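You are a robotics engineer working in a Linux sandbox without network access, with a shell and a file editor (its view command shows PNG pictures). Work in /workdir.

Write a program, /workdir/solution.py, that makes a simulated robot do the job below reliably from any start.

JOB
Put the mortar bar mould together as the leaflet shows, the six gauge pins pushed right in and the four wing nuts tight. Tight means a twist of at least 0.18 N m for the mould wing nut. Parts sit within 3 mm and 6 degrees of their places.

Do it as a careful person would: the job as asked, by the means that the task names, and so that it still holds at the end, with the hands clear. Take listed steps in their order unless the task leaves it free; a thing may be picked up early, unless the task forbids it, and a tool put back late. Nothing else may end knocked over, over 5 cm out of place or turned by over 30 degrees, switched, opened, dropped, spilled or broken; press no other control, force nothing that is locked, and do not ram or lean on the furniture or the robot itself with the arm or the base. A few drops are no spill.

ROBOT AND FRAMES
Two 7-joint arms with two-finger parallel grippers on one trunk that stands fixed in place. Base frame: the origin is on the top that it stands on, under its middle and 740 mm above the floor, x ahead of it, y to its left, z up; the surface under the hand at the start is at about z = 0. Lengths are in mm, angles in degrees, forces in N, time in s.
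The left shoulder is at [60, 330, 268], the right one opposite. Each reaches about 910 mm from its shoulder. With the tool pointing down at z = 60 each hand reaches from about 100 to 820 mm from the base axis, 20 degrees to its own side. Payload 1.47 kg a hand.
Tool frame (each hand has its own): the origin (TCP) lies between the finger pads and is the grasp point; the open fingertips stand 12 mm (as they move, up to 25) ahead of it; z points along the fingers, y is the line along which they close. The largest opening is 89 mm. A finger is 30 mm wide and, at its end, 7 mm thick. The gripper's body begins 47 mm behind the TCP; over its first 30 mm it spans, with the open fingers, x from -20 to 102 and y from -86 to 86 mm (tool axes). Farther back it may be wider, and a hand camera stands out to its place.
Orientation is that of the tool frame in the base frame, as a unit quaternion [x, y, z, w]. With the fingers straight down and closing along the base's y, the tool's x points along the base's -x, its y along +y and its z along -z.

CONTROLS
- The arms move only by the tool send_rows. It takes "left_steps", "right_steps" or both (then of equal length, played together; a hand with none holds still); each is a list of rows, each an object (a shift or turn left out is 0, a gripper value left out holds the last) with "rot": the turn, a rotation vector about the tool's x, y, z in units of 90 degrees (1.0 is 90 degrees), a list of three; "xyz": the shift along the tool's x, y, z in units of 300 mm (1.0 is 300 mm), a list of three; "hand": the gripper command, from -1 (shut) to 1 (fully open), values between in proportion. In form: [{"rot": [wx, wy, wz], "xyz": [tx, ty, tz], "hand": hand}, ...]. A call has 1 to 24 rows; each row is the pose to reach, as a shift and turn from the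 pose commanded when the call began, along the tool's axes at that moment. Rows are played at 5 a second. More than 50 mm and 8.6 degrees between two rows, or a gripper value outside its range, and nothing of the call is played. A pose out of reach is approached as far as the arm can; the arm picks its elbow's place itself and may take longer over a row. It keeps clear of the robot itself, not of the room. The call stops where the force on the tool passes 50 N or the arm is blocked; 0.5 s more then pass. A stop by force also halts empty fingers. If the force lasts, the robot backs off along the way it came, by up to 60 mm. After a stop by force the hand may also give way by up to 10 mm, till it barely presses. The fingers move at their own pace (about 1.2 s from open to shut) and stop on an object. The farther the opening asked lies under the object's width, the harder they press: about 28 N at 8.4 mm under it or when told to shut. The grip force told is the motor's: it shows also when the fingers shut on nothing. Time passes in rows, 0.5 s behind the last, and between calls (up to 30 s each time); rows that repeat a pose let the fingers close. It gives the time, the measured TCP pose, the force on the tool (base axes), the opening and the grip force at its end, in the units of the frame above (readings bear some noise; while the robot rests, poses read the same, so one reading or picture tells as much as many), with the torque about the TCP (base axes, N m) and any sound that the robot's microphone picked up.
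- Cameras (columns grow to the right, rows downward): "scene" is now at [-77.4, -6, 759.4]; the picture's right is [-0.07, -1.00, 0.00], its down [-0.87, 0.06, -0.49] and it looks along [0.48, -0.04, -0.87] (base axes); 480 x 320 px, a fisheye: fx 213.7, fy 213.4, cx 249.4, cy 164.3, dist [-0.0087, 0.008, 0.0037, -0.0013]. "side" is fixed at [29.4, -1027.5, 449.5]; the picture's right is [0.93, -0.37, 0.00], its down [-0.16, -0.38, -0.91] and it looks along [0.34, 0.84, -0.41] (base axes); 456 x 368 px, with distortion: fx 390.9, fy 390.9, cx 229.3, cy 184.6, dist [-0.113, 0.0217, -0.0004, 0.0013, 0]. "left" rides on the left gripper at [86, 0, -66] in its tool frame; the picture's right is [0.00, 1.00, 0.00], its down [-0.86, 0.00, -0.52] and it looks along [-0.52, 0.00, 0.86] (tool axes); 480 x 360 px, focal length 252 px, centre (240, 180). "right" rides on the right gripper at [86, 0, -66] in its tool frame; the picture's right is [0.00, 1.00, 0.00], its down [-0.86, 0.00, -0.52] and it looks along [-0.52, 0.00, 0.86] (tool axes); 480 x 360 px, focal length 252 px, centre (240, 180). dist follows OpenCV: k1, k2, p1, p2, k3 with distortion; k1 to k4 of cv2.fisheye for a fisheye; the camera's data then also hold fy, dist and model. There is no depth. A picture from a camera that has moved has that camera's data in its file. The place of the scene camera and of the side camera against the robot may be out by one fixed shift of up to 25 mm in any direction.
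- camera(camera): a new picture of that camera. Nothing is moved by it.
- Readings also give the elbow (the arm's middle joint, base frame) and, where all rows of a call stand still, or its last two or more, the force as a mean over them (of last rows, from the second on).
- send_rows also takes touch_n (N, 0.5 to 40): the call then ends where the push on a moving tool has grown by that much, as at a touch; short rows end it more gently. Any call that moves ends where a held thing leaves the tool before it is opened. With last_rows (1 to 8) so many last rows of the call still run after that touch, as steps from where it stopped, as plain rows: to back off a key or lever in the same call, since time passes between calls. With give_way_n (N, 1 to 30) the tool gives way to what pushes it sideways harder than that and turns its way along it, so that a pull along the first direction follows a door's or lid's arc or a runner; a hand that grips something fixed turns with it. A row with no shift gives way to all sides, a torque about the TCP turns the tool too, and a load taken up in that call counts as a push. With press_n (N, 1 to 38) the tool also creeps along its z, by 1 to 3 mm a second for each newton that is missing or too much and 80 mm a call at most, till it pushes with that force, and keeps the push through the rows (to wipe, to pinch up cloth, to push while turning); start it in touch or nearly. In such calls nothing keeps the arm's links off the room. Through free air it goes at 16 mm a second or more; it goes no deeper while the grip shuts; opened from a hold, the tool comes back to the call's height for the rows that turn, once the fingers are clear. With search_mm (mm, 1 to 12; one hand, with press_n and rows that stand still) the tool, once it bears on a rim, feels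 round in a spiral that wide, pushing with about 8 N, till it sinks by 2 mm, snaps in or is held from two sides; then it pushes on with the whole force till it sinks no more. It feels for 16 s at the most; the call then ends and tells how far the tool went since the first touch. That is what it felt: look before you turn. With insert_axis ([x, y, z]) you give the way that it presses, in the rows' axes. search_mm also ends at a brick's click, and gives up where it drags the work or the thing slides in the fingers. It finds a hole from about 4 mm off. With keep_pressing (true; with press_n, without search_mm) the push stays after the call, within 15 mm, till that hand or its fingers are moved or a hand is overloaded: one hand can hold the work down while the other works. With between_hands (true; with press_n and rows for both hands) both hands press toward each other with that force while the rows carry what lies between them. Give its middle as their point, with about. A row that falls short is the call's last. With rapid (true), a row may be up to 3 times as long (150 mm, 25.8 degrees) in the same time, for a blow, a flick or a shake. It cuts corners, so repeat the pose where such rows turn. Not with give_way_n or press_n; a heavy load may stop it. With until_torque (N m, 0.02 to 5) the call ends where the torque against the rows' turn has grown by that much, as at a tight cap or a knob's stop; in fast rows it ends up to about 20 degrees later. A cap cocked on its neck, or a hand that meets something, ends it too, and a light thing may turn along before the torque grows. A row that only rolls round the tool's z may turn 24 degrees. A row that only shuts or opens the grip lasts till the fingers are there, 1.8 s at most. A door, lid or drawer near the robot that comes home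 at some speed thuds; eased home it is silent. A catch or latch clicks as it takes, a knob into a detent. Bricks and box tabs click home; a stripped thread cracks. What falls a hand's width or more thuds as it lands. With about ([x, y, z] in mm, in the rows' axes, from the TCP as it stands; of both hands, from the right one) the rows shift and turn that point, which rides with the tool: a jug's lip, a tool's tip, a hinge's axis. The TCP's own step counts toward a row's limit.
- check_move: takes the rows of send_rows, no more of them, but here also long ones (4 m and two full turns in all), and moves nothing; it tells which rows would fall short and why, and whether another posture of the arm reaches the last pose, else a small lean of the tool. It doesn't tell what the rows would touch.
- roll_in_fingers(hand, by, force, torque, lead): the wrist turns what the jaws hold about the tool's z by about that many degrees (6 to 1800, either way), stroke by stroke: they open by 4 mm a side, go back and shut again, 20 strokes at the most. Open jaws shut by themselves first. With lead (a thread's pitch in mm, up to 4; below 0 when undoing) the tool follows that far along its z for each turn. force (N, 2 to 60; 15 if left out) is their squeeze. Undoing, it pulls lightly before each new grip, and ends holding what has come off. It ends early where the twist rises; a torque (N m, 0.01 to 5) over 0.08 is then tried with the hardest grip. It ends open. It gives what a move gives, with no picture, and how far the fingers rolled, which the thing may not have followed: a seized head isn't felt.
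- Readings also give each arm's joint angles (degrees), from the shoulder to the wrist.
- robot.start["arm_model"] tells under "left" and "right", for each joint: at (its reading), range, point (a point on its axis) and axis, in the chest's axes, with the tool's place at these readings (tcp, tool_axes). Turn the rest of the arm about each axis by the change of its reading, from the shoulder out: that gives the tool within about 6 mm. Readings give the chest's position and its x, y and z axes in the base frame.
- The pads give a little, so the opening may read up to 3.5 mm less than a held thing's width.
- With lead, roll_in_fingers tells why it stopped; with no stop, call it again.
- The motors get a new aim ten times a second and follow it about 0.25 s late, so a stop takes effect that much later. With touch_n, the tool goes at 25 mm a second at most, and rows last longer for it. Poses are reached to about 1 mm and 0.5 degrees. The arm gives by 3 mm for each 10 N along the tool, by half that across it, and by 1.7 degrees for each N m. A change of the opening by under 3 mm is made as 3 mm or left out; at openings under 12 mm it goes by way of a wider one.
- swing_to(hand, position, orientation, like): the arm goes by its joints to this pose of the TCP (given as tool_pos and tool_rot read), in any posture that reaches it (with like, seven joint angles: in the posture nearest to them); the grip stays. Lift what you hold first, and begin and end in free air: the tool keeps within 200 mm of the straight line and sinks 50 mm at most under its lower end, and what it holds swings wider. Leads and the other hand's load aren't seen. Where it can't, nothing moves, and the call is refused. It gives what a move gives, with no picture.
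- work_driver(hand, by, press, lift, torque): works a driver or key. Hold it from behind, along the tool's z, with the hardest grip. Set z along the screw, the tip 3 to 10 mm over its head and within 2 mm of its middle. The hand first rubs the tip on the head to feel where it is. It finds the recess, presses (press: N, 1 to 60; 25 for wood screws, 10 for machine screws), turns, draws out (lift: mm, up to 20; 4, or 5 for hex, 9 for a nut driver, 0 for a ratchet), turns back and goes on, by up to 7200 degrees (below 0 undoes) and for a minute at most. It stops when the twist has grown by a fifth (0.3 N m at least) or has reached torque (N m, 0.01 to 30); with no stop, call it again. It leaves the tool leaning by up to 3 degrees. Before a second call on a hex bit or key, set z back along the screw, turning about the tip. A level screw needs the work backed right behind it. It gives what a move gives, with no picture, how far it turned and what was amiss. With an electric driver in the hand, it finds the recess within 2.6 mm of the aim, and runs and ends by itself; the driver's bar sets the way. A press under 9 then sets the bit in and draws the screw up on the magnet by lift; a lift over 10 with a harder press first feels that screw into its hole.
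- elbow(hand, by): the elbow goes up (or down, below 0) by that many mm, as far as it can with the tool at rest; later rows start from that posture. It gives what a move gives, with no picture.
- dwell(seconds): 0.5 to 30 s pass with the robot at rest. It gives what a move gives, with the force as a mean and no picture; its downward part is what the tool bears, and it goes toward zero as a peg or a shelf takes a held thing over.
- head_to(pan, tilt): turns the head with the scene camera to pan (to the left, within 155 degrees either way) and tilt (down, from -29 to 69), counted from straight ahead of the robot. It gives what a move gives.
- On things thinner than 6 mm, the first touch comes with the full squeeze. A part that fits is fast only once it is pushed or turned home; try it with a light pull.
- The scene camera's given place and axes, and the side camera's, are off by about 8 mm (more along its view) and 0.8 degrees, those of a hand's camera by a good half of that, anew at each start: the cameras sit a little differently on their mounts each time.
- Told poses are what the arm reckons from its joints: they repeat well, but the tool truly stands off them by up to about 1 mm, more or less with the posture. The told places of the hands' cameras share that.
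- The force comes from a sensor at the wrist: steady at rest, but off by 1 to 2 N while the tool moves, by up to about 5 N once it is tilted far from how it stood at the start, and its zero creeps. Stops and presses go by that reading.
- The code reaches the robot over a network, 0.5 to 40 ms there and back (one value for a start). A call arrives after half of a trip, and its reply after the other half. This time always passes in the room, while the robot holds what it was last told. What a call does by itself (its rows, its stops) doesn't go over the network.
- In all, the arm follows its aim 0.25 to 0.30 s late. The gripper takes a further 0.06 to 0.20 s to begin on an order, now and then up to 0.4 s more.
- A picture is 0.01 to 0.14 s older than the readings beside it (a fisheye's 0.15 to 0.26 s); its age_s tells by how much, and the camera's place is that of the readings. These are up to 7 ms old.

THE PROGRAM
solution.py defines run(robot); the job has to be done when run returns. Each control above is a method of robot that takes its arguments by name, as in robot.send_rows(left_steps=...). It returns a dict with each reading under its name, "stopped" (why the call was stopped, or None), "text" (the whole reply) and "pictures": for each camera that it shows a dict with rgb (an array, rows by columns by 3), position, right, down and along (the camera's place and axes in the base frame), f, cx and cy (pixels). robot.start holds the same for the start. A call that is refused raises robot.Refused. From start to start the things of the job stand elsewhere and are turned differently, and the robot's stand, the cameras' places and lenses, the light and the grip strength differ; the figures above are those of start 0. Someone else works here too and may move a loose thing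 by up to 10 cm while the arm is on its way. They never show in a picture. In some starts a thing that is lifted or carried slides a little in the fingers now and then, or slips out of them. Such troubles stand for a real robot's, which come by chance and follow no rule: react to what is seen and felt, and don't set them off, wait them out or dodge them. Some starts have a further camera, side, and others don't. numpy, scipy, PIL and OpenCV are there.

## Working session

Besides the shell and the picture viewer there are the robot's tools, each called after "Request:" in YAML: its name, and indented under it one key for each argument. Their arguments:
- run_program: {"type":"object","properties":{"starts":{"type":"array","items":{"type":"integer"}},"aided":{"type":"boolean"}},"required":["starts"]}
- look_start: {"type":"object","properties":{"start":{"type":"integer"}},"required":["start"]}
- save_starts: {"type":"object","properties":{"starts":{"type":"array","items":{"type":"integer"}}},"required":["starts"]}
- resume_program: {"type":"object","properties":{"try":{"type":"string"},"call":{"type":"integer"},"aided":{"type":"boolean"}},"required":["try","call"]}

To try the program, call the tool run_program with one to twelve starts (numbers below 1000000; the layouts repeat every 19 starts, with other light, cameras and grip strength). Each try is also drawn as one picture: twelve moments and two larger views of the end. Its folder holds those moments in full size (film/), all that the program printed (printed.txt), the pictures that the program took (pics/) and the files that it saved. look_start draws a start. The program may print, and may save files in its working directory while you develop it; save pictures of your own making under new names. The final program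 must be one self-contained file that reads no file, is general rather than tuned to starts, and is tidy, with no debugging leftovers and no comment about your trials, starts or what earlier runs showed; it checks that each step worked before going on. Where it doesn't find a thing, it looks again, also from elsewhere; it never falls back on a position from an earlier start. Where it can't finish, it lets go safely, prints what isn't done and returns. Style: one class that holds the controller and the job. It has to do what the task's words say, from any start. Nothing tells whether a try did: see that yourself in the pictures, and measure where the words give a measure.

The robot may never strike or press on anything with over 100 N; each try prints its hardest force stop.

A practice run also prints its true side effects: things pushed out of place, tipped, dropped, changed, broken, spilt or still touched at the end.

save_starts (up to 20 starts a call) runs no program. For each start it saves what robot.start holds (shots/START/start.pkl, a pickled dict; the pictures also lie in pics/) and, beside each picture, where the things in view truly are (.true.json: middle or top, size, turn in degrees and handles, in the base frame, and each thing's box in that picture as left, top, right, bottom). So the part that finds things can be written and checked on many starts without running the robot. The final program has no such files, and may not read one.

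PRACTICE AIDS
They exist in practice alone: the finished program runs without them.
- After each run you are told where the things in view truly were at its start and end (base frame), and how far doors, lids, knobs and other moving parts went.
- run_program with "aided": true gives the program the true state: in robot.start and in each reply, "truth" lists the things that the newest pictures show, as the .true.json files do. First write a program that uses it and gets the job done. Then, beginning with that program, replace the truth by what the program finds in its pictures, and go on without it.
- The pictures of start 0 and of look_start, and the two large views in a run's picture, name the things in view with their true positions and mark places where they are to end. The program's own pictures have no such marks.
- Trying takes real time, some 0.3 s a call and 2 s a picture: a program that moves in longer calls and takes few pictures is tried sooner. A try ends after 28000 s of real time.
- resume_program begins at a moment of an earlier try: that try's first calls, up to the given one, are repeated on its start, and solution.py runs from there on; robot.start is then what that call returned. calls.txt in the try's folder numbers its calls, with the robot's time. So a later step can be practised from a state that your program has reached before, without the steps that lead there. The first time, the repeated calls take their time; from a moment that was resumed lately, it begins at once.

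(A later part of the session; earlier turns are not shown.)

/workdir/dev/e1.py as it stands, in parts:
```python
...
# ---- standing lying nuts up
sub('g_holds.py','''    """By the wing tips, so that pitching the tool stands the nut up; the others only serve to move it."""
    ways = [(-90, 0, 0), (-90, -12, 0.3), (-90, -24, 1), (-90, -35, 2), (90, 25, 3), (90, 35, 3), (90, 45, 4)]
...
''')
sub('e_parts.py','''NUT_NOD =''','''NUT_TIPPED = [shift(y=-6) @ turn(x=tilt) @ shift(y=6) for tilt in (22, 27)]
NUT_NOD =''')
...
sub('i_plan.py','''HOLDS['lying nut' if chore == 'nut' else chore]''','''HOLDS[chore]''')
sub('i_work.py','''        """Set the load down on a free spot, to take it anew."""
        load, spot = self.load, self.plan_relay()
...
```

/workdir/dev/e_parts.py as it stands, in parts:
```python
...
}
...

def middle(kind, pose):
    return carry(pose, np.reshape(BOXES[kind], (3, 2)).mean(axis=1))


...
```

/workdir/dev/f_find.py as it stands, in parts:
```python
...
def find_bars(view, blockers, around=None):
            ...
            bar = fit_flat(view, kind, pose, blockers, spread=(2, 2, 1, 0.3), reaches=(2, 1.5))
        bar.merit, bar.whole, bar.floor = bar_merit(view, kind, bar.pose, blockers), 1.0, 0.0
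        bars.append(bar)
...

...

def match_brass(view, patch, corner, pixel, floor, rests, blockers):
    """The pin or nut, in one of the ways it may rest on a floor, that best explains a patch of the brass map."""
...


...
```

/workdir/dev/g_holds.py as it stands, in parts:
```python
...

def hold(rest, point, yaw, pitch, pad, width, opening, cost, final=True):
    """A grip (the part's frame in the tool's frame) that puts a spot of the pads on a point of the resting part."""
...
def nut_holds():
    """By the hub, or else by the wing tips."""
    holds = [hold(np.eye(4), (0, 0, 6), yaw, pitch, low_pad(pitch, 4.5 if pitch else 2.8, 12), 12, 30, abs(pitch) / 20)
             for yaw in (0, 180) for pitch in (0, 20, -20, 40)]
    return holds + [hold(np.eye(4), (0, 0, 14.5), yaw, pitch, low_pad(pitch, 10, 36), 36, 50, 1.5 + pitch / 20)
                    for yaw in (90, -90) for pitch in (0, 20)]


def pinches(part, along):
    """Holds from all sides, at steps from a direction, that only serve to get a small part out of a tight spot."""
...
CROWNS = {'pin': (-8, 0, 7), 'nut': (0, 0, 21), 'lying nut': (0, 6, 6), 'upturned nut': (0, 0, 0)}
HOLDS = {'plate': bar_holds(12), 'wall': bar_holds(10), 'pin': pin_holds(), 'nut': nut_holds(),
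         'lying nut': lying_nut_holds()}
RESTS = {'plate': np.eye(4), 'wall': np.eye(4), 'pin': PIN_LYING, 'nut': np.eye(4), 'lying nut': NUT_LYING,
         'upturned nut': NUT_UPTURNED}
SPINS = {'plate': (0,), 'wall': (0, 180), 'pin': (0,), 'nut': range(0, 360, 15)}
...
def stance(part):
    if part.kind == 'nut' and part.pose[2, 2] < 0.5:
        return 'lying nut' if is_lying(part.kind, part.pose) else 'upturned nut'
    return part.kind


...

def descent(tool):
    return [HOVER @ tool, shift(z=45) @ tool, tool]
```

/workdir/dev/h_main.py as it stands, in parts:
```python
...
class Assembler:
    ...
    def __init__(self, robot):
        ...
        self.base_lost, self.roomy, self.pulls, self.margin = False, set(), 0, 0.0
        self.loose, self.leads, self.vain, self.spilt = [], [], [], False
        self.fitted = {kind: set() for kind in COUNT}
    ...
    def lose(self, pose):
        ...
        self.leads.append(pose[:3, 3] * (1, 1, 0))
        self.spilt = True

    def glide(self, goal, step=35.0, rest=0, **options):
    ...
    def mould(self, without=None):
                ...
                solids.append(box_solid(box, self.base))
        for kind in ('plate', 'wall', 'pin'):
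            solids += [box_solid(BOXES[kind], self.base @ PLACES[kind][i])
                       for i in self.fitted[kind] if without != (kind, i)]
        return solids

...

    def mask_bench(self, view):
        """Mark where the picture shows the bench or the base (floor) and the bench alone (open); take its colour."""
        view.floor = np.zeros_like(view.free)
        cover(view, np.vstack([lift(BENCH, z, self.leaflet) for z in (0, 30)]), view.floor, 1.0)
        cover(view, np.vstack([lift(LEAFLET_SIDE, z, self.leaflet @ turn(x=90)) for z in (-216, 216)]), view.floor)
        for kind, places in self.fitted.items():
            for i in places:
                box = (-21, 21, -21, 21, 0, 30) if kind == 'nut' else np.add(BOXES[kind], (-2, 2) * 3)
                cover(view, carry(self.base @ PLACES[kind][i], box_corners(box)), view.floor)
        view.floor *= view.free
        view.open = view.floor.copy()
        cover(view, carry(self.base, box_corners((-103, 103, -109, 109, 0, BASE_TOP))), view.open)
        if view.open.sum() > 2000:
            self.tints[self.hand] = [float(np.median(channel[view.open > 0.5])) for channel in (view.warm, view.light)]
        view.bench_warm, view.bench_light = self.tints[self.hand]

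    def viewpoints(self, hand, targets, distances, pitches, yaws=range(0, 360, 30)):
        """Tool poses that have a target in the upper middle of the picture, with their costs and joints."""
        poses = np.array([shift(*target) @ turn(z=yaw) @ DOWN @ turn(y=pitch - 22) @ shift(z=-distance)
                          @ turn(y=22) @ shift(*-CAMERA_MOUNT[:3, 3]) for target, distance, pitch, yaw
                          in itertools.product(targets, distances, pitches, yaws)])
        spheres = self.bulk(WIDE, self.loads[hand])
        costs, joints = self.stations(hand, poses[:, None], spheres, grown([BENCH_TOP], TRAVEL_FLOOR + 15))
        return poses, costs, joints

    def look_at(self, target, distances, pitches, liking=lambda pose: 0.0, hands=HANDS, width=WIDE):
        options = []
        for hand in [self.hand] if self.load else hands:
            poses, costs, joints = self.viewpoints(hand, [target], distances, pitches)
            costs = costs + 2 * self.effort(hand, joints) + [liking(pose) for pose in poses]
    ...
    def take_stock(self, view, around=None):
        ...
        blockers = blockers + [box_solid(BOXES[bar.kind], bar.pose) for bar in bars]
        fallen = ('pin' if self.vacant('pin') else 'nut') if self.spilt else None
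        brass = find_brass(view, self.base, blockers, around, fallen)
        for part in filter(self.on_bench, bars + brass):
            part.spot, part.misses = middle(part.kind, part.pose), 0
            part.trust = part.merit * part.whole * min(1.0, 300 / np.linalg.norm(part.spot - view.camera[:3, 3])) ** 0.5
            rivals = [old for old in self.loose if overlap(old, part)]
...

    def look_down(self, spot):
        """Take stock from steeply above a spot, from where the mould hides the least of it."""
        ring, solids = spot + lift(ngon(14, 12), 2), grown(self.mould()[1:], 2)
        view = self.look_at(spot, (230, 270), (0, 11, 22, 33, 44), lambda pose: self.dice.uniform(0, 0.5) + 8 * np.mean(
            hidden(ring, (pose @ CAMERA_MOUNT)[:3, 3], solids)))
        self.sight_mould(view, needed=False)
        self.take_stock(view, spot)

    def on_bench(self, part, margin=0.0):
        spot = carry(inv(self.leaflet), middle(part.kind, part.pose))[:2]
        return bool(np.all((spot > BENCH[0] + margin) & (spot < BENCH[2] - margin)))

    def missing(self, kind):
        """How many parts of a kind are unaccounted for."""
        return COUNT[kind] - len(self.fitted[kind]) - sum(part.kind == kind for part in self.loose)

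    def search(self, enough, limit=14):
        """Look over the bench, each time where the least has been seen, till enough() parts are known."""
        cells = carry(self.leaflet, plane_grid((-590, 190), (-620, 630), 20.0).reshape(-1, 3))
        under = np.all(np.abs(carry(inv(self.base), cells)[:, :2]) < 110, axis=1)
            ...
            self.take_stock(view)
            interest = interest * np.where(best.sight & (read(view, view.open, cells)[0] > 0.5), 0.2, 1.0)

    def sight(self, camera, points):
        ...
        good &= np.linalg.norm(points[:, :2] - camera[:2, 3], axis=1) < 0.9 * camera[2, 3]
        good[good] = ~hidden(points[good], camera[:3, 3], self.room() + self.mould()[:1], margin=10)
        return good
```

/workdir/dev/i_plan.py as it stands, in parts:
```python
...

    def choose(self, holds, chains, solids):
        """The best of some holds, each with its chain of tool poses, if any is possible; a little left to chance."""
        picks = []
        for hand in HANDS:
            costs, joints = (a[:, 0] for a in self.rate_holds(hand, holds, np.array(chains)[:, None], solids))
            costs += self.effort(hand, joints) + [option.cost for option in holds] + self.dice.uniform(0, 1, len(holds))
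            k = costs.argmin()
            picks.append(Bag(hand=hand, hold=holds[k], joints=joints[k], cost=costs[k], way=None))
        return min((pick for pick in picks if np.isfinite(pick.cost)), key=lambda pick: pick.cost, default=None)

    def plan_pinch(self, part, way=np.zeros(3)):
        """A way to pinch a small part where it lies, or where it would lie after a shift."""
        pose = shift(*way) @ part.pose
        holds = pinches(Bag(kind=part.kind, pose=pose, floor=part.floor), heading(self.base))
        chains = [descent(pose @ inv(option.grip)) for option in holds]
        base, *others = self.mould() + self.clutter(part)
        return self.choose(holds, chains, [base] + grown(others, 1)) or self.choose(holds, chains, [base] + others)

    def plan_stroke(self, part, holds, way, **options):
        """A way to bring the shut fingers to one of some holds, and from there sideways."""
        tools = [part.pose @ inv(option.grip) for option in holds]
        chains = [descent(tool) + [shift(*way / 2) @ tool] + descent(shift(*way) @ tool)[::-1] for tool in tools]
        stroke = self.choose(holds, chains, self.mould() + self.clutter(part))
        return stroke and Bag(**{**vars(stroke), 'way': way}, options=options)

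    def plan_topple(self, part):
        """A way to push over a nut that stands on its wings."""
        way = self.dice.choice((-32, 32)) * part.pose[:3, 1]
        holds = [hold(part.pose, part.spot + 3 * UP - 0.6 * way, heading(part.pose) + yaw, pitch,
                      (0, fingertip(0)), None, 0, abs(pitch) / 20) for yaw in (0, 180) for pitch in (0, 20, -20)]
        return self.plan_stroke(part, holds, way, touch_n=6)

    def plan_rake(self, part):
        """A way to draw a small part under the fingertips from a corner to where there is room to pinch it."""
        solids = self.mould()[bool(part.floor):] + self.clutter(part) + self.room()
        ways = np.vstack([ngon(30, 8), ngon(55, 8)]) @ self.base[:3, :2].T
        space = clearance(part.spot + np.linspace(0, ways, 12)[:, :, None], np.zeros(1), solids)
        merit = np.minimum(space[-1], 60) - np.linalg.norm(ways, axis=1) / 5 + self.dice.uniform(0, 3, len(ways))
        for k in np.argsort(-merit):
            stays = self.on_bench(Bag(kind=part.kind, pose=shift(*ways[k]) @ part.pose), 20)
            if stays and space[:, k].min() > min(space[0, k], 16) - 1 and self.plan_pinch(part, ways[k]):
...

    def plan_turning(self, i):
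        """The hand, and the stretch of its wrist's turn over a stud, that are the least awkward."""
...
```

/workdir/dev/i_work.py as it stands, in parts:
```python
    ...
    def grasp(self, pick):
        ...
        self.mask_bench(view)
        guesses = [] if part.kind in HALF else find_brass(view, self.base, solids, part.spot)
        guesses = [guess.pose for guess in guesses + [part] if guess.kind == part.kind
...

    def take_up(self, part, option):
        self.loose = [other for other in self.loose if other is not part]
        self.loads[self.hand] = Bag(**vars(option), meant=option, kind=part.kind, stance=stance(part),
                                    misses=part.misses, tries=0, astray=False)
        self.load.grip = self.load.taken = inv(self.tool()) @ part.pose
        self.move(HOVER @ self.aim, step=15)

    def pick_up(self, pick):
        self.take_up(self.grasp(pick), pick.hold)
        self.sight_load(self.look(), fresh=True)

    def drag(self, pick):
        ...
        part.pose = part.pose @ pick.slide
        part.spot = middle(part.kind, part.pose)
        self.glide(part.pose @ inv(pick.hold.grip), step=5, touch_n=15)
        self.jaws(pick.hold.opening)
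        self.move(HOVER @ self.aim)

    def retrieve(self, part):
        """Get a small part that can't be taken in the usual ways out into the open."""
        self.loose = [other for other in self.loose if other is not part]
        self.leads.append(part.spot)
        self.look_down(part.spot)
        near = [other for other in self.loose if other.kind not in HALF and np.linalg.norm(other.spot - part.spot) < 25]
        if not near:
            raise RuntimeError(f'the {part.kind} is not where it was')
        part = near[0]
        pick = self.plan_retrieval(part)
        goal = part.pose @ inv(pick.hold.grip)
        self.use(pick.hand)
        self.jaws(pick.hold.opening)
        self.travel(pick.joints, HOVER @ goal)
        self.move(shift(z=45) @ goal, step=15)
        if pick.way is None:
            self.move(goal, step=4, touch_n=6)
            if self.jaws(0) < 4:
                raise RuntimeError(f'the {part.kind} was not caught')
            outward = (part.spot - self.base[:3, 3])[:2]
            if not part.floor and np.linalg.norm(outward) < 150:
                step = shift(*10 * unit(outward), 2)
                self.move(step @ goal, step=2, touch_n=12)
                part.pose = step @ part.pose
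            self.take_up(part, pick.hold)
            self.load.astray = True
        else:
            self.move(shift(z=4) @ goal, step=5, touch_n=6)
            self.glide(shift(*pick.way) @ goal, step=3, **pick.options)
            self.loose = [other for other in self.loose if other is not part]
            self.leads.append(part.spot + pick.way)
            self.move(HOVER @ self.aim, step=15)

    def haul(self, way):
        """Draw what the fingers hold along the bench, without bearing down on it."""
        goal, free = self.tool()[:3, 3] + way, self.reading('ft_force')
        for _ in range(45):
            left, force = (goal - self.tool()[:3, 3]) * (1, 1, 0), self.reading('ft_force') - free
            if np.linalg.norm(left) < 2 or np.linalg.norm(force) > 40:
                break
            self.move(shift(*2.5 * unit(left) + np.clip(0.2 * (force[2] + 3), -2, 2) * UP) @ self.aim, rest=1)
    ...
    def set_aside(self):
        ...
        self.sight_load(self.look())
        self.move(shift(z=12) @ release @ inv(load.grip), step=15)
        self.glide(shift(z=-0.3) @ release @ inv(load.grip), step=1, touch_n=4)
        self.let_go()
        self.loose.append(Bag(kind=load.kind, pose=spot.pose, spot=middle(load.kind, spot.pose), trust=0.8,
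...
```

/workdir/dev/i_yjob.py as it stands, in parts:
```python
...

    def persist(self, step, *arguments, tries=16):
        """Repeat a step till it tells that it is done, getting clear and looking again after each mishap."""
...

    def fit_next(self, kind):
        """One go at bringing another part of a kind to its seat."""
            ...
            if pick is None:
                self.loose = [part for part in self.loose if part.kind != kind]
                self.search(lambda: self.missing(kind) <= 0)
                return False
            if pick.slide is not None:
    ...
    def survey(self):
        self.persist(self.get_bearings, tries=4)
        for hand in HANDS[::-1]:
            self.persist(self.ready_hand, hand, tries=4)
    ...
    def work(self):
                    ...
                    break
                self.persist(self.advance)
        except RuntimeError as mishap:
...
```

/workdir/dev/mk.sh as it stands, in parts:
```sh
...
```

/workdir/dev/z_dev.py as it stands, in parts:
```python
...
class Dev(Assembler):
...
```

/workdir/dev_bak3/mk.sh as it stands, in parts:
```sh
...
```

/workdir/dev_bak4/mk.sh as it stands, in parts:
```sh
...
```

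View /workdir/pics/s.png

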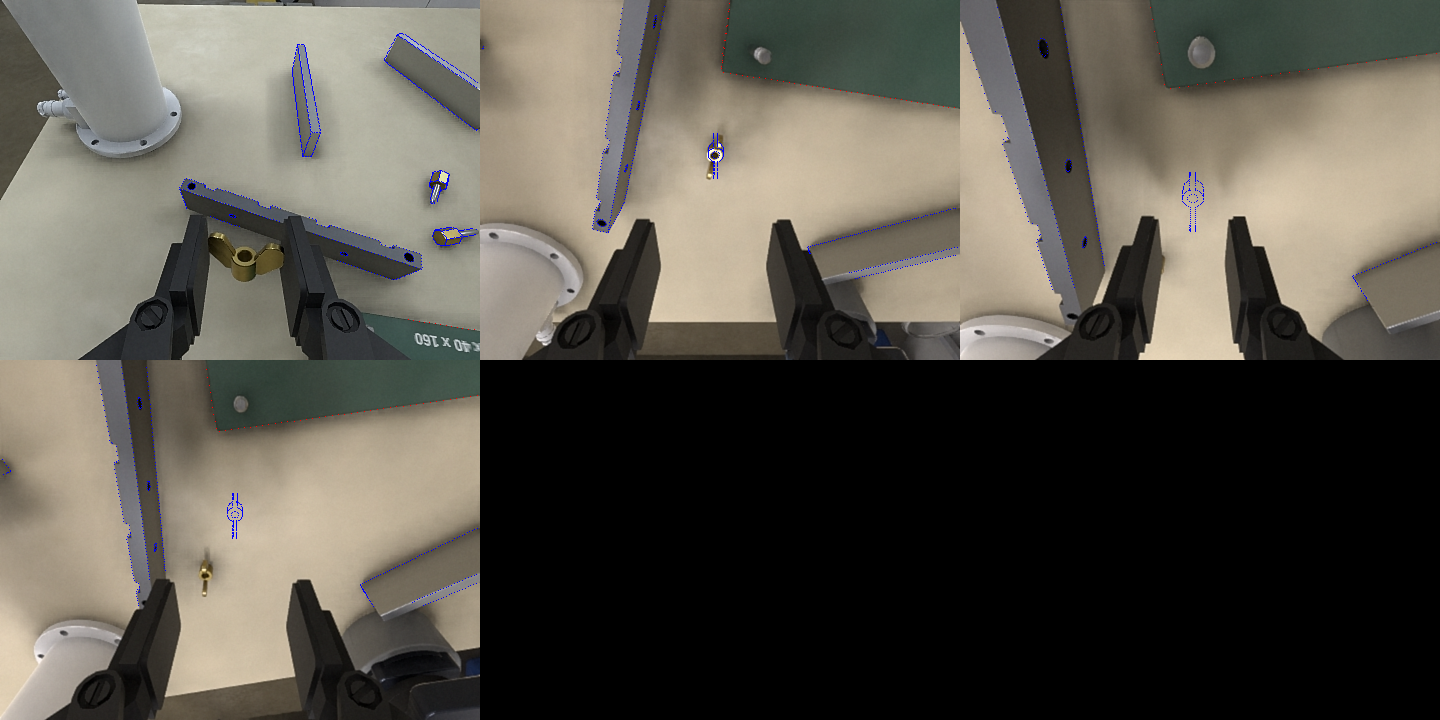

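```bash
cd /workdir/dev; cat > e2.py <<'E'
from ed import sub
import re
def cut(f,a,b,new):
    s=open(f).read(); i=s.index(a); k=s.index(b,i) if b else len(s); open(f,'w').write(s[:i]+new+s[k:])
sub('g_holds.py','''    """By the hub, or else by the wing tips."""''','''    """By the hub; by the wing tips it can only be moved."""''')
sub('g_holds.py','''    return holds + [hold(np.eye(4), (0, 0, 14.5), yaw, pitch, low_pad(pitch, 10, 36), 36, 50, 1.5 + pitch / 20)
''','''    return holds + [hold(np.eye(4), (0, 0, 14.5), yaw, pitch, low_pad(pitch, 10, 36), 36, 50, 1 + pitch / 20, False)
''')
# ---- blobs
cut('f_find.py','def match_brass','def hold' if 0 else None,'''def match_brass(view, blob, rests, blockers):
    """The pin or nut, in one of the ways it may rest on the bench, that best explains a blob."""
    patch, corner, options = blob.patch, blob.corner, []
    for kind, rest, yaws, lean in rests:
        rated, body = [], load_spheres(kind, lean)
        for yaw in range(0, yaws, 15):
            pose = flat(*blob.spot[:2], yaw) @ rest
            aside = brass_match(view, kind, pose @ lean, patch, corner)[1]
            pose = shift(*(on_plane(view, blob.pixel + aside, blob.spot[2]) - blob.spot)) @ pose
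            merit = brass_match(view, kind, pose @ lean, patch, corner)[0]
            merit -= 0.3 * (clearance(carry(pose, body[:, :3]), body[:, 3], blockers) < -5)
            rated.append(Bag(kind=kind, pose=pose, lean=lean, merit=merit))
        options += sorted(rated, key=lambda option: -option.merit)[:2]
    lead, things = max(option.merit for option in options), []
    for option in [option for option in options if option.merit > lead - 0.12]:
        thing = fit_flat(view, option.kind, option.pose, blockers, (2, 2, 10, 0.3), (2.5, 2, 1.5), [option.lean])
        thing.merit = brass_match(view, thing.kind, thing.pose @ thing.lean, patch, corner)[0]
        thing.merit += 0.2 * (thing.score - 0.7)
        things.append(thing)
    return max(things, key=lambda thing: thing.merit)


def find_blobs(view, around=None):
    """Patches of brass colour that don't belong to the mould, each with the level it seems to rest on."""
    brass = brass_map(view) * view.plain
    labels, _ = ndimage.label(ndimage.binary_dilation(brass > 0.5, iterations=2))
    blobs = []
    for i, box in enumerate(ndimage.find_objects(labels)):
        own = brass[box] * (labels[box] == i + 1)
        pixels = np.argwhere(own > 0.5)[:, ::-1] + (box[1].start, box[0].start)
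        pixel = np.array(ndimage.center_of_mass(own))[::-1] + (box[1].start, box[0].start)
        floor = next((z for z, share in ((MOULD_TOP, 0.3), (BASE_TOP, 0.5))
                      if sample(view.tops[z], pixels).mean() > share), 0.0)
        spot = on_plane(view, pixel, floor + 8)
        scale = view.f[0] / carry(inv(view.camera), spot)[2]
        area = own.sum() / scale ** 2
        if not 45 < area < 1200 or scale < 0.4 or (around is not None and np.linalg.norm((spot - around)[:2]) > 150):
            continue
        corner = np.maximum(pixel - 34 * scale, 0).astype(int)
        window = np.s_[corner[1]:int(pixel[1] + 34 * scale), corner[0]:int(pixel[0] + 34 * scale)]
        own = labels[window] == i + 1
        patch = np.maximum(brass[window] * own, ndimage.binary_fill_holes(own & (brass[window] > 0.5)) * 0.9)
        inside = min(box[0].start, box[1].start, brass.shape[0] - box[0].stop, brass.shape[1] - box[1].stop) > 0
        framed, whole = (inside and np.all(mask[window][ndimage.binary_dilation(own)] > 0.5)
                         for mask in (view.free, view.floor))
        blobs.append(Bag(pixel=pixel, patch=patch, corner=corner, spot=spot, floor=floor, area=area, whole=whole,
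                         clear=framed and scale > 0.55, points=on_plane(view, pixels, floor + 8)))
    return blobs


def heap(kind, blob):
    """A small part that lies in some odd way or place: nothing is known of it but its outline."""
    return Bag(kind=kind, pose=flat(*blob.spot[:2], 0, blob.floor), odd=True, merit=0.5, whole=1.0, score=0.0)


def find_brass(view, blockers, around=None, fallen=None):
    """Pins and nuts on the bench; if one of a kind has fallen, whatever else is of brass may be that one."""
    things = []
    for blob in find_blobs(view, around):
        if not blob.floor and 70 < blob.area < 900:
            rests = BRASS_RESTS + [('nut', NUT_UPTURNED, 180, np.eye(4))] * (fallen == 'nut')
            thing = match_brass(view, blob, rests, blockers)
            thing.whole, thing.odd = 1.0 if blob.whole else 0.7 * (thing.kind == fallen), thing.pose[2, 2] < -0.5
            if thing.merit > 0.4 and (thing.score > 0.5 or blob.whole) and (thing.whole or not fallen):
                things.append(thing)
                continue
        if fallen and blob.clear:
            things.append(heap(fallen, blob))
    return things

''')
sub('f_find.py',"bar.merit, bar.whole, bar.floor = bar_merit(view, kind, bar.pose, blockers), 1.0, 0.0","bar.merit, bar.whole, bar.odd = bar_merit(view, kind, bar.pose, blockers), 1.0, False")
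cut('g_holds.py','def pinches','HOLDS = {','''def reaching(dice, along):
    """A random turn of the tool, often square to a heading, a pitch, and a spot on the fingers' lowest edge."""
    yaw = along + 90 * dice.integers(4) + dice.integers(2) * dice.uniform(-45, 45)
    pitch = dice.choice((0, 0, 0, 0, 20, -20, 40, -35))
    return yaw, pitch, np.array([0 if pitch else dice.uniform(-13, 13), 0])


def random_pinch(blob, dice, along):
    """A hold that only serves to get a heap out of where it lies."""
    yaw, pitch, aside = reaching(dice, along)
    points = carry(turn(z=-yaw), blob.points)
    off = dice.uniform() * (dice.choice(points[:, 0]) - points[:, 0].mean())
    x = points[:, 0].mean() + off
    across = points[np.abs(points[:, 0] - x + aside[0] * -1) < 22 + abs(off), 1]
    width, rise = np.ptp(across), dice.choice((0, 0, 0, 0, 6, 12, 22))
    opening = min(6 * np.ceil((width + dice.uniform(4, 14)) / 6), 84)
    y = across.min() + width / 2 + dice.uniform(-0.5, 0.5) * (opening - width - 3)
    cost = width / 12 + rise / 4 + abs(aside[0]) / 8 + abs(off) / 6 + abs(pitch) / 30
    return hold(np.eye(4), carry(turn(z=yaw), (x, y, blob.floor + 6 + rise)), yaw, pitch,
                low_pad(pitch, 5, 16) + aside, None, opening, cost, False)


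def random_poke(blob, dice, along, way, raking):
    """A hold that sets the tips of the shut fingers on top of a heap, or else down behind it."""
    yaw, pitch, aside = reaching(dice, along)
    off = dice.uniform() * (dice.choice(blob.points) - blob.spot)
    rise = 12 if raking else dice.choice((1.5, 1.5, 7, 13.5))
    option = hold(np.eye(4), (*(blob.spot + off)[:2], blob.floor + rise), yaw, pitch, low_pad(pitch, 0, 0) + aside,
                  None, 0, np.linalg.norm(off) / 6 + abs(aside[0]) / 8 + abs(pitch) / 40 + rise / 6, False)
    if not raking:
        tips = carry(inv(option.grip), box_corners((-15, 15, -7, 7, fingertip(0) - 14, fingertip(0))))
        back = (tips @ unit(way)).max() - (blob.points @ unit(way)).min() + 3
        option.grip = option.grip @ shift(*back * unit(way))
    return option


''')
sub('g_holds.py','''RESTS = {'plate': np.eye(4), 'wall': np.eye(4), 'pin': PIN_LYING, 'nut': np.eye(4), 'lying nut': NUT_LYING,
         'upturned nut': NUT_UPTURNED}''','''RESTS = {'plate': np.eye(4), 'wall': np.eye(4), 'pin': PIN_LYING, 'nut': np.eye(4), 'lying nut': NUT_LYING}''')
sub('g_holds.py','''    if part.kind == 'nut' and part.pose[2, 2] < 0.5:
        return 'lying nut' if is_lying(part.kind, part.pose) else 'upturned nut'
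    return part.kind
''','''    return 'odd' if part.odd else 'lying nut' if is_lying(part.kind, part.pose) else part.kind
''')
sub('g_holds.py','''def descent(tool):''','''def reach_in(tool):
    """The way to a pose that may lie under something: down, and then along the fingers."""
    return [shift(z=70) @ tool @ shift(z=-45)] + [tool @ shift(z=z) for z in (-45, -25, -12, 0)]


def descent(tool):''')
sub('g_holds.py',"np.abs(points[:, 0] - x + aside[0] * -1) < 22 + abs(off)","np.abs(points[:, 0] - x + aside[0]) < 22")
# ---- masks
cut('h_main.py','    def mask_bench','    def viewpoints','''    def mask_bench(self, view):
        """Mark what the picture shows, and take the bench's colour.

        plain: the workplace but for the mould's own brass; floor: the bench or the base; open: the bench alone.
        """
        view.plain, view.tops = np.zeros_like(view.free), {z: np.zeros_like(view.free) for z in (BASE_TOP, MOULD_TOP)}
        cover(view, np.vstack([lift(BENCH, z, self.leaflet) for z in (0, 30)]), view.plain, 1.0)
        cover(view, np.vstack([lift(LEAFLET_SIDE, z, self.leaflet @ turn(x=90)) for z in (-216, 216)]), view.plain)
        for kind, box in (('pin', (-21, 1, -10, 10, -10, 10)), ('nut', (-21, 21, -21, 21, 0, 30))):
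            for i in self.fitted[kind]:
                cover(view, carry(self.base @ PLACES[kind][i], box_corners(box)), view.plain)
        view.plain *= view.free
        view.floor = view.plain.copy()
        for kind in HALF:
            for i in self.fitted[kind]:
                corners = carry(self.base @ PLACES[kind][i], box_corners(np.add(BOXES[kind], (-2, 2) * 3)))
                cover(view, corners, view.floor)
                cover(view, carry(self.base @ PLACES[kind][i], box_corners(BOXES[kind])[1::2]), view.tops[MOULD_TOP], 1)
        cover(view, lift(rect(-100, 100, -106, 106), BASE_TOP + 8, self.base), view.tops[BASE_TOP], 1.0)
        view.open = view.floor.copy()
        cover(view, carry(self.base, box_corners((-103, 103, -109, 109, 0, BASE_TOP))), view.open)
        if view.open.sum() > 2000:
            self.tints[self.hand] = [float(np.median(channel[view.open > 0.5])) for channel in (view.warm, view.light)]
        view.bench_warm, view.bench_light = self.tints[self.hand]

''')
sub('h_main.py','''        for kind in ('plate', 'wall', 'pin'):
            solids += [box_solid(BOXES[kind], self.base @ PLACES[kind][i])
                       for i in self.fitted[kind] if without != (kind, i)]
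''','''        for kind, box in [(kind, BOXES[kind]) for kind in HALF] + [('pin', box) for box in PIN_BOXES]:
            solids += [box_solid(box, self.base @ PLACES[kind][i]) for i in self.fitted[kind] if without != (kind, i)]
''')
sub('e_parts.py','''

def middle(''','''PIN_BOXES = [(-16, 0, -8, 8, -7, 7), (0, 24, -3, 3, -3, 3)]


def middle(''')
sub('h_main.py',"find_brass(view, self.base, blockers, around, fallen)","find_brass(view, blockers, around, fallen)")
sub('i_work.py',"find_brass(view, self.base, solids, part.spot)","find_brass(view, solids, part.spot)")
E
python3 e2.py; cat >> ed.py <<'E'
def cut(f,a,b,new):
    s=open(f).read(); i=s.index(a); k=s.index(b,i) if b else len(s); open(f,'w').write(s[:i]+new+s[k:])
E
sed -i 's/\[vars(p).setdefault(.floor.,0.) for p in j.loose\]/[vars(p).setdefault("odd",bool(getattr(p,"floor",0))) for p in j.loose]/' dbg.py z_dev.py; grep -n "floor\b" h_main.py i_*.py | cut -c1-150
```

```text
h_main.py:294:        plain: the workplace but for the mould's own brass; floor: the bench or the base; open: the bench alone.
h_main.py:303:        view.floor = view.plain.copy()
h_main.py:307:                cover(view, corners, view.floor)
h_main.py:310:        view.open = view.floor.copy()
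i_plan.py:53:            if part.floor or stance(part) not in HOLDS or (part.misses > 3 and kind not in HALF):
i_plan.py:142:        holds = pinches(Bag(kind=part.kind, pose=pose, floor=part.floor), heading(self.base))
i_plan.py:163:        solids = self.mould()[bool(part.floor):] + self.clutter(part) + self.room()
i_plan.py:177:        if self.dice.uniform() < (0.15 if part.floor else 0.75):
i_plan.py:179:        for plan in [self.plan_topple] * (stance(part) == 'upturned nut' and not part.floor) + plans:
i_work.py:123:            if not part.floor and np.linalg.norm(outward) < 150:
i_work.py:186:                              score=0.0, floor=0.0, misses=max(load.misses - 1, 0)))
```

```bash
cd /workdir/dev; cat > e3.py <<'E'
from ed import sub,cut
sub('f_find.py',"pose=flat(*blob.spot[:2], 0, blob.floor), odd=True, merit=0.5, whole=1.0, score=0.0)","pose=flat(*blob.spot[:2], 0, blob.floor) @ RESTS[kind], odd=True, merit=0.5, whole=1, score=0)")
cut('i_plan.py','    def choose','    def plan_turning','''    def choose(self, holds, chains, solids):
        """The best of some holds, each with its chain of tool poses, if any is possible; much is left to chance."""
        picks = []
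        for hand in HANDS if holds else ():
            costs, joints = (a[:, 0] for a in self.rate_holds(hand, holds, np.array(chains)[:, None], solids))
            costs += self.effort(hand, joints) + [option.cost for option in holds] + self.dice.uniform(0, 3, len(holds))
            k = costs.argmin()
            picks.append(Bag(hand=hand, hold=holds[k], joints=joints[k], cost=costs[k], way=None))
        return min((pick for pick in picks if np.isfinite(pick.cost)), key=lambda pick: pick.cost, default=None)

    def plan_pinch(self, blob, solids):
        """A way to pinch a heap where it lies, and nothing else with it."""
        holds = []
        for option in [random_pinch(blob, self.dice, heading(self.base)) for _ in range(600)]:
            spheres = np.vstack([hand_spheres(width) for width in np.linspace(10, option.opening, 3)])
            if clearance(carry(inv(option.grip), spheres[:, :3]), spheres[:, 3], solids) > 0:
                holds.append(option)
        holds = sorted(holds, key=lambda option: option.cost)[:200]
        return self.choose(holds, [reach_in(inv(option.grip)) for option in holds], solids)

    def plan_stroke(self, blob, solids):
        """A way to rake or push a heap to where it has more room."""
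        ways = np.vstack([ngon(30, 8), ngon(55, 8)]) @ self.base[:3, :2].T
        space = clearance(blob.spot + np.linspace(0, ways, 12)[:, :, None], np.zeros(1),
                          solids[bool(blob.floor):] + self.room())
        merit = np.minimum(space[-1], 60) - np.linalg.norm(ways, axis=1) / 5 + self.dice.uniform(0, 12, len(ways))
        for k in np.argsort(-merit):
            way, stays = ways[k], self.on_bench(Bag(kind='nut', pose=frame(blob.spot + ways[k])), 20)
            if not stays or space[:, k].min() < min(space[0, k], 16) - 1:
                continue
            holds = [random_poke(blob, self.dice, heading(self.base), way, n % 3 == 0) for n in range(450)]
            chains = [reach_in(tool) + [shift(*share * way) @ tool for share in (0.25, 0.5, 0.75)]
                      + reach_in(shift(*way) @ tool)[::-1] for tool in (inv(option.grip) for option in holds)]
            stroke = self.choose(holds, chains, solids)
            if stroke:
                stroke.way, stroke.cost = way, stroke.cost + self.dice.uniform(-1, 7)
                return stroke
        return None

    def plan_retrieval(self, blob):
        solids = self.mould() + self.clutter()
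        picks = [pick for pick in (self.plan_pinch(blob, solids), self.plan_stroke(blob, solids)) if pick]
        if not picks:
            raise RuntimeError('the fallen part cannot be got at')
        return min(picks, key=lambda pick: pick.cost)

''')
sub('i_plan.py',"if part.floor or stance(part) not in HOLDS or","if part.odd or")
sub('g_holds.py',"""    if not raking:
""","""    option.raking = raking
    if not raking:
""")
cut('i_work.py','    def retrieve','    def haul','''    def retrieve(self, part):
        """Get a small part that can't be taken in the usual ways out into the open."""
        self.loose, self.vain = [other for other in self.loose if other is not part], []
        blobs = find_blobs(self.look_down(part.spot), part.spot)
        blob = min(blobs, key=lambda blob: np.linalg.norm((blob.spot - part.spot)[:2]), default=None)
        if blob is None or np.linalg.norm((blob.spot - part.spot)[:2]) > 45:
            self.barren.append(part.spot)
            raise RuntimeError(f'the {part.kind} is not where it was')
        self.loose = [other for other in self.loose if other.kind in HALF
                      or np.linalg.norm((blob.points - other.spot)[:, :2], axis=1).min() > 12]
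        self.lose(frame(blob.spot))
        pick = self.plan_retrieval(blob)
        above, near, *_, goal = reach_in(inv(pick.hold.grip))
        self.use(pick.hand)
        self.jaws(pick.hold.opening)
        self.travel(pick.joints, above)
        self.move(near, step=10, touch_n=8)
        touched = self.glide(goal @ shift(z=7 * (pick.way is not None and pick.hold.raking)), step=2, touch_n=4)
        if pick.way is None:
            self.pinch(heap(part.kind, blob), pick.hold)
        else:
            self.move(shift(z=-1.5 * bool(touched)) @ self.aim, rest=1)
            self.glide(shift(*pick.way) @ self.aim, step=2.5, touch_n=12)
            self.leads[-1] = blob.spot + pick.way / 2
            for pose in reach_in(self.aim)[1::-1]:
                self.move(pose, step=10, touch_n=10)

    def pinch(self, part, option):
        """Shut the fingers little by little on whatever is between them, and draw it out."""
        for width in np.append(np.arange(option.opening - 6, 11, -6), 0):
            self.jaws(width)
            if self.is_holding():
                break
        else:
            raise RuntimeError(f'the {part.kind} was not caught')
        self.jaws(width - 4 if width > 16 else 0)
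        part.misses = 0
        self.note_load(part, option)
        self.load.astray = True
        for pose in reach_in(self.aim)[1::-1]:
            self.move(pose, step=5, touch_n=10)

''')
sub('i_work.py','''    def take_up(self, part, option):
''','''    def note_load(self, part, option):
''')
sub('i_work.py','''        self.load.grip = self.load.taken = inv(self.tool()) @ part.pose
        self.move(HOVER @ self.aim, step=15)

    def pick_up(self, pick):
        self.take_up(self.grasp(pick), pick.hold)
''','''        self.load.grip = self.load.taken = inv(self.tool()) @ part.pose

    def pick_up(self, pick):
        self.note_load(self.grasp(pick), pick.hold)
        self.move(HOVER @ self.aim, step=15)
''')
sub('i_work.py','''        self.move(shift(z=12) @ release @ inv(load.grip), step=15)
        self.glide(shift(z=-0.3) @ release @ inv(load.grip), step=1, touch_n=4)
''','''        self.move(shift(z=45 if load.astray else 12) @ release @ inv(load.grip), step=15)
        self.glide(shift(z=-0.3) @ release @ inv(load.grip), step=1 + load.astray, touch_n=4)
''')
sub('i_work.py',"score=0.0, floor=0.0, misses","score=0.0, odd=False, misses")
sub('h_main.py',"self.loose, self.leads, self.vain, self.spilt = [], [], [], False","self.loose, self.leads, self.vain, self.spills, self.barren, self.hunts = [], [], [], [], [], 0")
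sub('h_main.py','''        self.spilt = True
''','''        self.spills, self.barren = self.leads[-1:], []
''')
sub('h_main.py','''if self.spilt else None''','''if self.spills else None''')
sub('h_main.py','''            part.spot, part.misses = middle(part.kind, part.pose), 0
''','''            part.spot = middle(part.kind, part.pose)
            if part.odd and any(np.linalg.norm(spot - part.spot) < 20 for spot in self.barren):
                continue
            part.misses = sum(np.linalg.norm((tried[:3, 3] - part.spot)[:2]) < 30 for tried in self.vain)
''')
cut('h_main.py','    def look_down','    def on_bench','''    def look_down(self, spot):
        """Take stock from steeply above a spot, from where the mould hides the least of it."""
        ring, solids = spot + lift(ngon(14, 12), 2), grown(self.mould()[1:], 2)

        def liking(pose):
            eye = (pose @ CAMERA_MOUNT)[:3, 3]
            slant = np.linalg.norm((eye - spot)[:2]) / 50
            return self.dice.uniform(0, 1) + slant + 8 * np.mean(hidden(ring, eye, solids))

        view = self.look_at(spot, (220, 270), (0, 11, 22, 33, 44), liking)
        self.sight_mould(view, needed=False)
        self.take_stock(view, spot)
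        return view

''')
cut('h_main.py','        cells = carry(self.leaflet, plane_grid((-590','        options = []\n        for hand in HANDS:\n            poses, costs, joints = self.viewpoints(hand, targets','''        leads, self.leads = self.leads, []
        if self.spills and leads and not enough():
            self.look_down(leads[-1])
        if enough():
            return
        cells = carry(self.leaflet, plane_grid((-590, 190), (-620, 630), 20.0, 6).reshape(-1, 3))
        under = np.all(np.abs(carry(inv(self.base), cells)[:, :2]) < 110, axis=1)
        behind = np.all(np.abs(carry(inv(self.leaflet), cells)[:, :2] - (100, 0)) < (100, 210), axis=1)
        cells[under] += BASE_TOP * UP
        interest = sum(np.exp(-0.5 * (np.linalg.norm((cells - spot)[:, :2], axis=1) / reach) ** 2) / reach ** 2
                       for spot, reach in [(self.base[:3, 3], 330)] + [(lead, 90) for lead in leads + self.spills])
        interest *= ~behind * np.where(under, 3 * len(self.spills), 1)
        grid = plane_grid((-520, 100), (-525, 530), 150.0).reshape(-1, 3)
        targets = np.vstack([carry(self.leaflet, grid + (*self.dice.uniform(-40, 40, 2), 0)), self.base[:3, 3]])
''')
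sub('h_main.py',"read(view, view.open, cells)[0]","read(view, view.plain, cells)[0]")
sub('h_main.py',"self.room() + self.mould()[:1], margin=10)","grown(self.room(), 7) + self.mould(), margin=3)")
sub('i_yjob.py','''                self.loose = [part for part in self.loose if part.kind != kind]
                self.search(lambda: self.missing(kind) <= 0)
''','''                self.hunt(kind)
''')
sub('i_yjob.py','''    def fit_next(self, kind):''','''    def hunt(self, kind):
        """Look all over for a part; a small one may also lie so close to another that the two look like one."""
        self.loose, self.hunts = [part for part in self.loose if part.kind != kind], self.hunts + 1
        if self.hunts > 12:
            raise RuntimeError(f'a {kind} is nowhere to be seen')
        self.search(lambda: any(part.kind == kind for part in self.loose))
        self.spills = self.spills or [self.base[:3, 3]]
        small = [part for part in self.loose if part.kind not in HALF]
        if small and kind == 'pin' and all(part.kind != kind for part in small):
            self.retrieve(min(small, key=lambda part: np.linalg.norm(part.spot - self.spills[0])))

    def fit_next(self, kind):''')
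sub('i_yjob.py',"self.persist(self.advance)","self.persist(self.advance, tries=40)")
sub('i_yjob.py',"def persist(self, step, *arguments, tries=16):","def persist(self, step, *arguments, tries=4):")
sub('i_yjob.py',", tries=4)\n",")\n",0)
sub('z_dev.py',"s.say('RETRIEVE',stance(p),p.spot.round(),p.floor,p.misses)","s.say('RETRIEVE',p.kind,stance(p),p.spot.round(),p.misses)")
sub('z_dev.py',"s.say('HOW',stance(p),p.spot.round(),r.hand,r.hold.pitch,r.hold.opening,np.round(r.hold.pad),r.way)","s.say('HOW',p.spot.round(),round(p.area),r.hand,r.hold.pitch,r.hold.opening,inv(r.hold.grip)[:3,3].round(),round(heading(inv(r.hold.grip))),'pinch' if r.way is None else ('rake' if r.hold.raking else 'push',r.way[:2].round().tolist()),round(r.cost,1))")
for f in('z_dev.py','dbg.py'): sub(f,"spilt=True,","spills=[j.base[:3,3]] if j.base is not None else [],barren=[],hunts=0,")
E
python3 e3.py; grep -n "spilt\|take_up" *.py | grep -v "^e[0-9]\|^t[0-9]\|^r[0-9]"; grep -n "tries" i_yjob.py
cat > t31.py <<'E'
"heaps in all pictures of some runs, against the truth"
from dbg import *
import multiprocessing as mp
def one(p):
    j,v,d=restore(p)
    if v is None or j.leaflet is None or j.load or not j.fitted['plate']: return []
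    j.sight_mould(v,needed=False); j.mask_bench(v); out=[]
    T=[np.array(t['centre']) for t in d['truth'] if t['name'] in('gauge pin','mould wing nut')]
    for b in find_blobs(v):
        if not b.clear or not j.on_bench(heap('nut',b)): continue
        near=min([(np.linalg.norm((t-b.spot)[:2]),t[2]) for t in T]+[(99,0)])
        if near[0]>22 or near[1] in(32,63,69) or b.floor: out.append((p[14:-4],b.spot.round().tolist(),round(b.area),b.floor,round(near[0]),near[1],d['where'][-3:]))
    return out
P=[p for r in sys.argv[1:] for p in sorted(glob.glob(f'/workdir/runs/{r}/v*.pkl'))[::2]]
with mp.Pool(2) as pool: R=sum(pool.map(one,P),[])
print(len(P),len(R))
for r in R[:45]: print(*r)
E
time python3 t31.py '045_start3[4567]' 045_start19 '041_start[4578]'
```

```text
17:    def persist(self, step, *arguments, tries=4):
20:        for _ in range(tries):
129:                    self.persist(step, tries=3)
146:                self.persist(self.advance, tries=40)
619 18
045_start34/v101 [606.0, -146.0, 8.0] 451 0.0 77 11.0 ['advance', 'inspect_pins', 'look_at']
045_start34/v113 [610.0, -147.0, 8.0] 462 0.0 81 11.0 ['pick_up', 'pick_up', 'grasp']
045_start34/v121 [321.0, 38.0, 8.0] 416 0.0 99 0 ['pick_up', 'grasp', 'locate']
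045_start35/v096 [636.0, -196.0, 8.0] 430 0.0 73 7.0 ['pick_up', 'pick_up', 'grasp']
045_start35/v116 [638.0, -194.0, 8.0] 467 0.0 99 0 ['pick_up', 'pick_up', 'grasp']
045_start35/v154 [259.0, -128.0, 20.0] 155 12.0 0 24.0 ['retrieve', 'look_down', 'look_at']
045_start36/v072 [451.0, -275.0, 8.0] 251 0.0 58 11.0 ['pick_up', 'grasp', 'locate']
045_start36/v076 [451.0, -275.0, 8.0] 198 0.0 59 11.0 ['pick_up', 'grasp', 'locate']
045_start37/v089 [486.0, -269.0, 8.0] 509 0.0 99 0 ['pick_up', 'grasp', 'locate']
045_start37/v105 [485.0, -259.0, 8.0] 250 0.0 99 0 ['pick_up', 'pick_up', 'grasp']
045_start37/v109 [487.0, -268.0, 8.0] 454 0.0 99 0 ['pick_up', 'grasp', 'locate']
041_start4/v043 [562.0, -418.0, 8.0] 253 0.0 99 0 ['pick_up', 'grasp', 'locate']
041_start4/v083 [562.0, -419.0, 8.0] 569 0.0 99 0 ['pick_up', 'pick_up', 'grasp']
041_start4/v101 [565.0, -416.0, 8.0] 361 0.0 99 0 ['pick_up', 'grasp', 'locate']
041_start5/v117 [265.0, -71.0, 8.0] 449 0.0 51 6.0 ['pick_up', 'grasp', 'locate']
041_start7/v044 [525.0, -235.0, 8.0] 393 0.0 61 7.0 ['pick_up', 'grasp', 'locate']
041_start7/v114 [523.0, -229.0, 8.0] 462 0.0 99 0 ['pick_up', 'pick_up', 'grasp']
041_start8/v104 [490.0, -190.0, 8.0] 204 0.0 99 0 ['pick_up', 'grasp', 'locate']
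real	0m31.847s
user	0m56.273s
sys	0m2.416s
```

```bash
cd /workdir/dev; cat res.sh; grep -E "camera" ../runs/045_start20/trace.txt | sed -n 128,134p; grep -E "camera|MISHAP" ../runs/045_start28/trace.txt | sed -n 88,122p | cut -c1-110; ./res.sh 045_start20/v132 1
```

```text
#!/bin/bash
# res.sh RUN/vNNN [max steps] : program that goes on from that picture's state
cat > /tmp/rr.py <<F
def run(robot):
    j=resumed(robot,'$1'); j.survey=lambda:None; adv=j.advance; n=[0]
    def advance():
        n[0]+=1
        if n[0]>${2:-999}: raise SystemExit
        return adv()
    j.advance=advance
    ${3:-pass}
    try: j.work()
    except SystemExit: pass
    j.say('end')
F
/workdir/dev/mk.sh /tmp/rr.py
python3 -c "
import pickle;d=pickle.load(open('/workdir/runs/$1.pkl','rb'));t=d['state']['now']['t'];print('spy call',d['call'],'t',t)
print([l for l in open('/workdir/runs/$1'[:-4]+'calls.txt') if 'camera' in l and abs(float(l.split()[1])-t)<1.5])"
588 camera right v128 ['pick_up', 'grasp', 'locate']
591 camera right v129 ['pick_up', 'pick_up', 'grasp']
602 camera right v130 ['fit_next', 'pick_up', 'pick_up']
608 camera right v131 ['search', 'look_down', 'look_at']
610 camera right v132 ['advance', 'fit_next', 'search']
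613 camera right v133 ['retrieve', 'look_down', 'look_at']
623 camera right v134 ['search', 'look_down', 'look_at']
368 camera left v088 ['advance', 'fit_next', 'deliver']
382 camera left v089 ['pick_up', 'grasp', 'locate']
385 camera left v090 ['pick_up', 'pick_up', 'grasp']
   # MISHAP RuntimeError('the pin slipped out of the fingers') ['fit_next', 'pick_up', 'pick_up', 'take_up', '
395 camera left v091 ['search', 'look_down', 'look_at']
397 camera left v092 ['advance', 'fit_next', 'search']
399 camera left v093 ['advance', 'fit_next', 'search']
401 camera left v094 ['advance', 'fit_next', 'search']
403 camera left v095 ['advance', 'fit_next', 'search']
408 camera right v096 ['pick_up', 'grasp', 'locate']
411 camera right v097 ['pick_up', 'pick_up', 'grasp']
   # MISHAP RuntimeError('the pin is not clear to see') ['fit_next', 'pick_up', 'pick_up', 'grasp']
416 camera right v098 ['pick_up', 'grasp', 'locate']
   # MISHAP RuntimeError('the pin is not where it was') ['fit_next', 'pick_up', 'pick_up', 'grasp', 'locate']
420 camera right v099 ['search', 'look_down', 'look_at']
422 camera right v100 ['advance', 'fit_next', 'search']
424 camera right v101 ['advance', 'fit_next', 'search']
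426 camera right v102 ['advance', 'fit_next', 'search']
428 camera right v103 ['advance', 'fit_next', 'search']
433 camera left v104 ['pick_up', 'grasp', 'locate']
436 camera left v105 ['pick_up', 'pick_up', 'grasp']
441 camera left v106 ['fit_next', 'pick_up', 'pick_up']
446 camera left v107 ['deliver', 'set_aside', 'set_aside']
454 camera left v108 ['pick_up', 'grasp', 'locate']
457 camera left v109 ['pick_up', 'pick_up', 'grasp']
462 camera left v110 ['fit_next', 'pick_up', 'pick_up']
464 camera left v111 ['advance', 'fit_next', 'deliver']
479 camera left v112 ['search', 'look_down', 'look_at']
481 camera left v113 ['advance', 'fit_next', 'search']
483 camera left v114 ['advance', 'fit_next', 'search']
485 camera left v115 ['advance', 'fit_next', 'search']
487 camera left v116 ['advance', 'fit_next', 'search']
489 camera left v117 ['advance', 'fit_next', 'search']
491 camera left v118 ['advance', 'fit_next', 'search']
493 camera left v119 ['advance', 'fit_next', 'search']
spy call 610 t 1050.0
['607 1050.0 s camera\n']
```

```bash
cd /workdir/dev; cat > t32.py <<'E'
from dbg import *
ims=[]
for a in sys.argv[1:]:
    run,n,p=a.split(':'); j,v,d=restore(f'/workdir/runs/{run}/v{int(n):03d}.pkl'); spot=np.array(eval(p),float)
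    j.sight_mould(v,needed=False); j.take_stock(v,spot)
    print(a,[(q.kind,stance(q),q.spot.round().tolist(),round(q.trust,2)) for q in j.loose if np.linalg.norm(q.spot-spot)<60])
    b=min(find_blobs(v,spot),key=lambda b:np.linalg.norm(b.spot-spot))
    j.loose=[o for o in j.loose if np.linalg.norm((b.points-o.spot)[:,:2],axis=1).min()>12]
    for k in range(4):
        t=time.time(); j.dice=np.random.default_rng(k)
        try: r=Assembler.plan_retrieval(j,b)
        except RuntimeError as e: print(e); continue
        T=inv(r.hold.grip)
        print('  ',b.spot.round(),round(b.area),r.hand,r.hold.pitch,r.hold.opening,T[:3,3].round(),'pinch' if r.way is None else ('rake' if r.hold.raking else 'push',r.way[:2].round().tolist()),round(r.cost,1),f'{time.time()-t:.1f}s')
        u=project(v,b.spot); R=60; Z=2.67
        im=cv2.resize(cv2.getRectSubPix(v.rgb,(2*R,2*R),(float(u[0]),float(u[1]))),(320,320),interpolation=cv2.INTER_CUBIC)
        px=lambda P:((project(v,P)-u+R)*Z).astype(np.int32)
        for box in finger_boxes(r.hold.opening)[::4]:
            c=carry(T,box_corners(box[:4]+(box[5]-6,box[5]))); cv2.polylines(im,[cv2.convexHull(px(c))],True,(255,0,0))
        if r.way is not None: cv2.arrowedLine(im,tuple(map(int,px(b.spot))),tuple(map(int,px(b.spot+r.way))),(0,0,255),2)
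        ims.append(im)
sheet(ims,'/workdir/pics/s.png',4,1)
E
python3 t32.py 045_start20:133:337,-34,10 045_start22:125:269,-83,20 045_start28:99:322,-168,7
```

```text
045_start20:133:337,-34,10 [('nut', 'nut', [337.0, -34.0, 10.0], np.float64(0.78))]
   [338. -35.   8.] 220 right 40 0 [333. -19.  40.] ('rake', [-30.0, 0.0]) 9.1 7.2s
   [338. -35.   8.] 220 right 0 0 [325. -30.  36.] ('rake', [-39.0, 39.0]) 9.9 4.3s
   [338. -35.   8.] 220 right 0 48.0 [324. -35.  48.] pinch 12.8 2.3s
   [338. -35.   8.] 220 right 0 0 [325. -32.  36.] ('rake', [-55.0, 0.0]) 9.4 2.4s
045_start22:125:269,-83,20 [('nut', 'odd', [269.0, -88.0, 22.0], 0.5)]
   [269. -88.  20.] 122 left 0 0 [280. -92.  48.] ('rake', [33.0, -44.0]) 11.0 2.3s
   [269. -88.  20.] 122 left 0 0 [278. -93.  48.] ('rake', [33.0, -44.0]) 5.8 2.4s
   [269. -88.  20.] 122 left 0 0 [279. -96.  48.] ('rake', [33.0, -44.0]) 12.6 2.4s
   [269. -88.  20.] 122 left 0 0 [279. -93.  48.] ('rake', [-8.0, -54.0]) 8.3 2.5s
045_start28:99:322,-168,7 [('nut', 'lying nut', [333.0, -188.0, 6.0], np.float64(0.91))]
   [ 331. -185.    8.] 962 right 20 54.0 [ 334. -185.   29.] pinch 4.6 5.4s
   [ 331. -185.    8.] 962 left 0 48.0 [ 332. -185.   26.] pinch 4.9 5.4s
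   [ 331. -185.    8.] 962 left 0 54.0 [ 328. -181.   26.] pinch 4.7 4.9s
   [ 331. -185.    8.] 962 left -20 0 [ 362. -209.   35.] ('push', [-39.0, 38.0]) 2.4 4.8s
```

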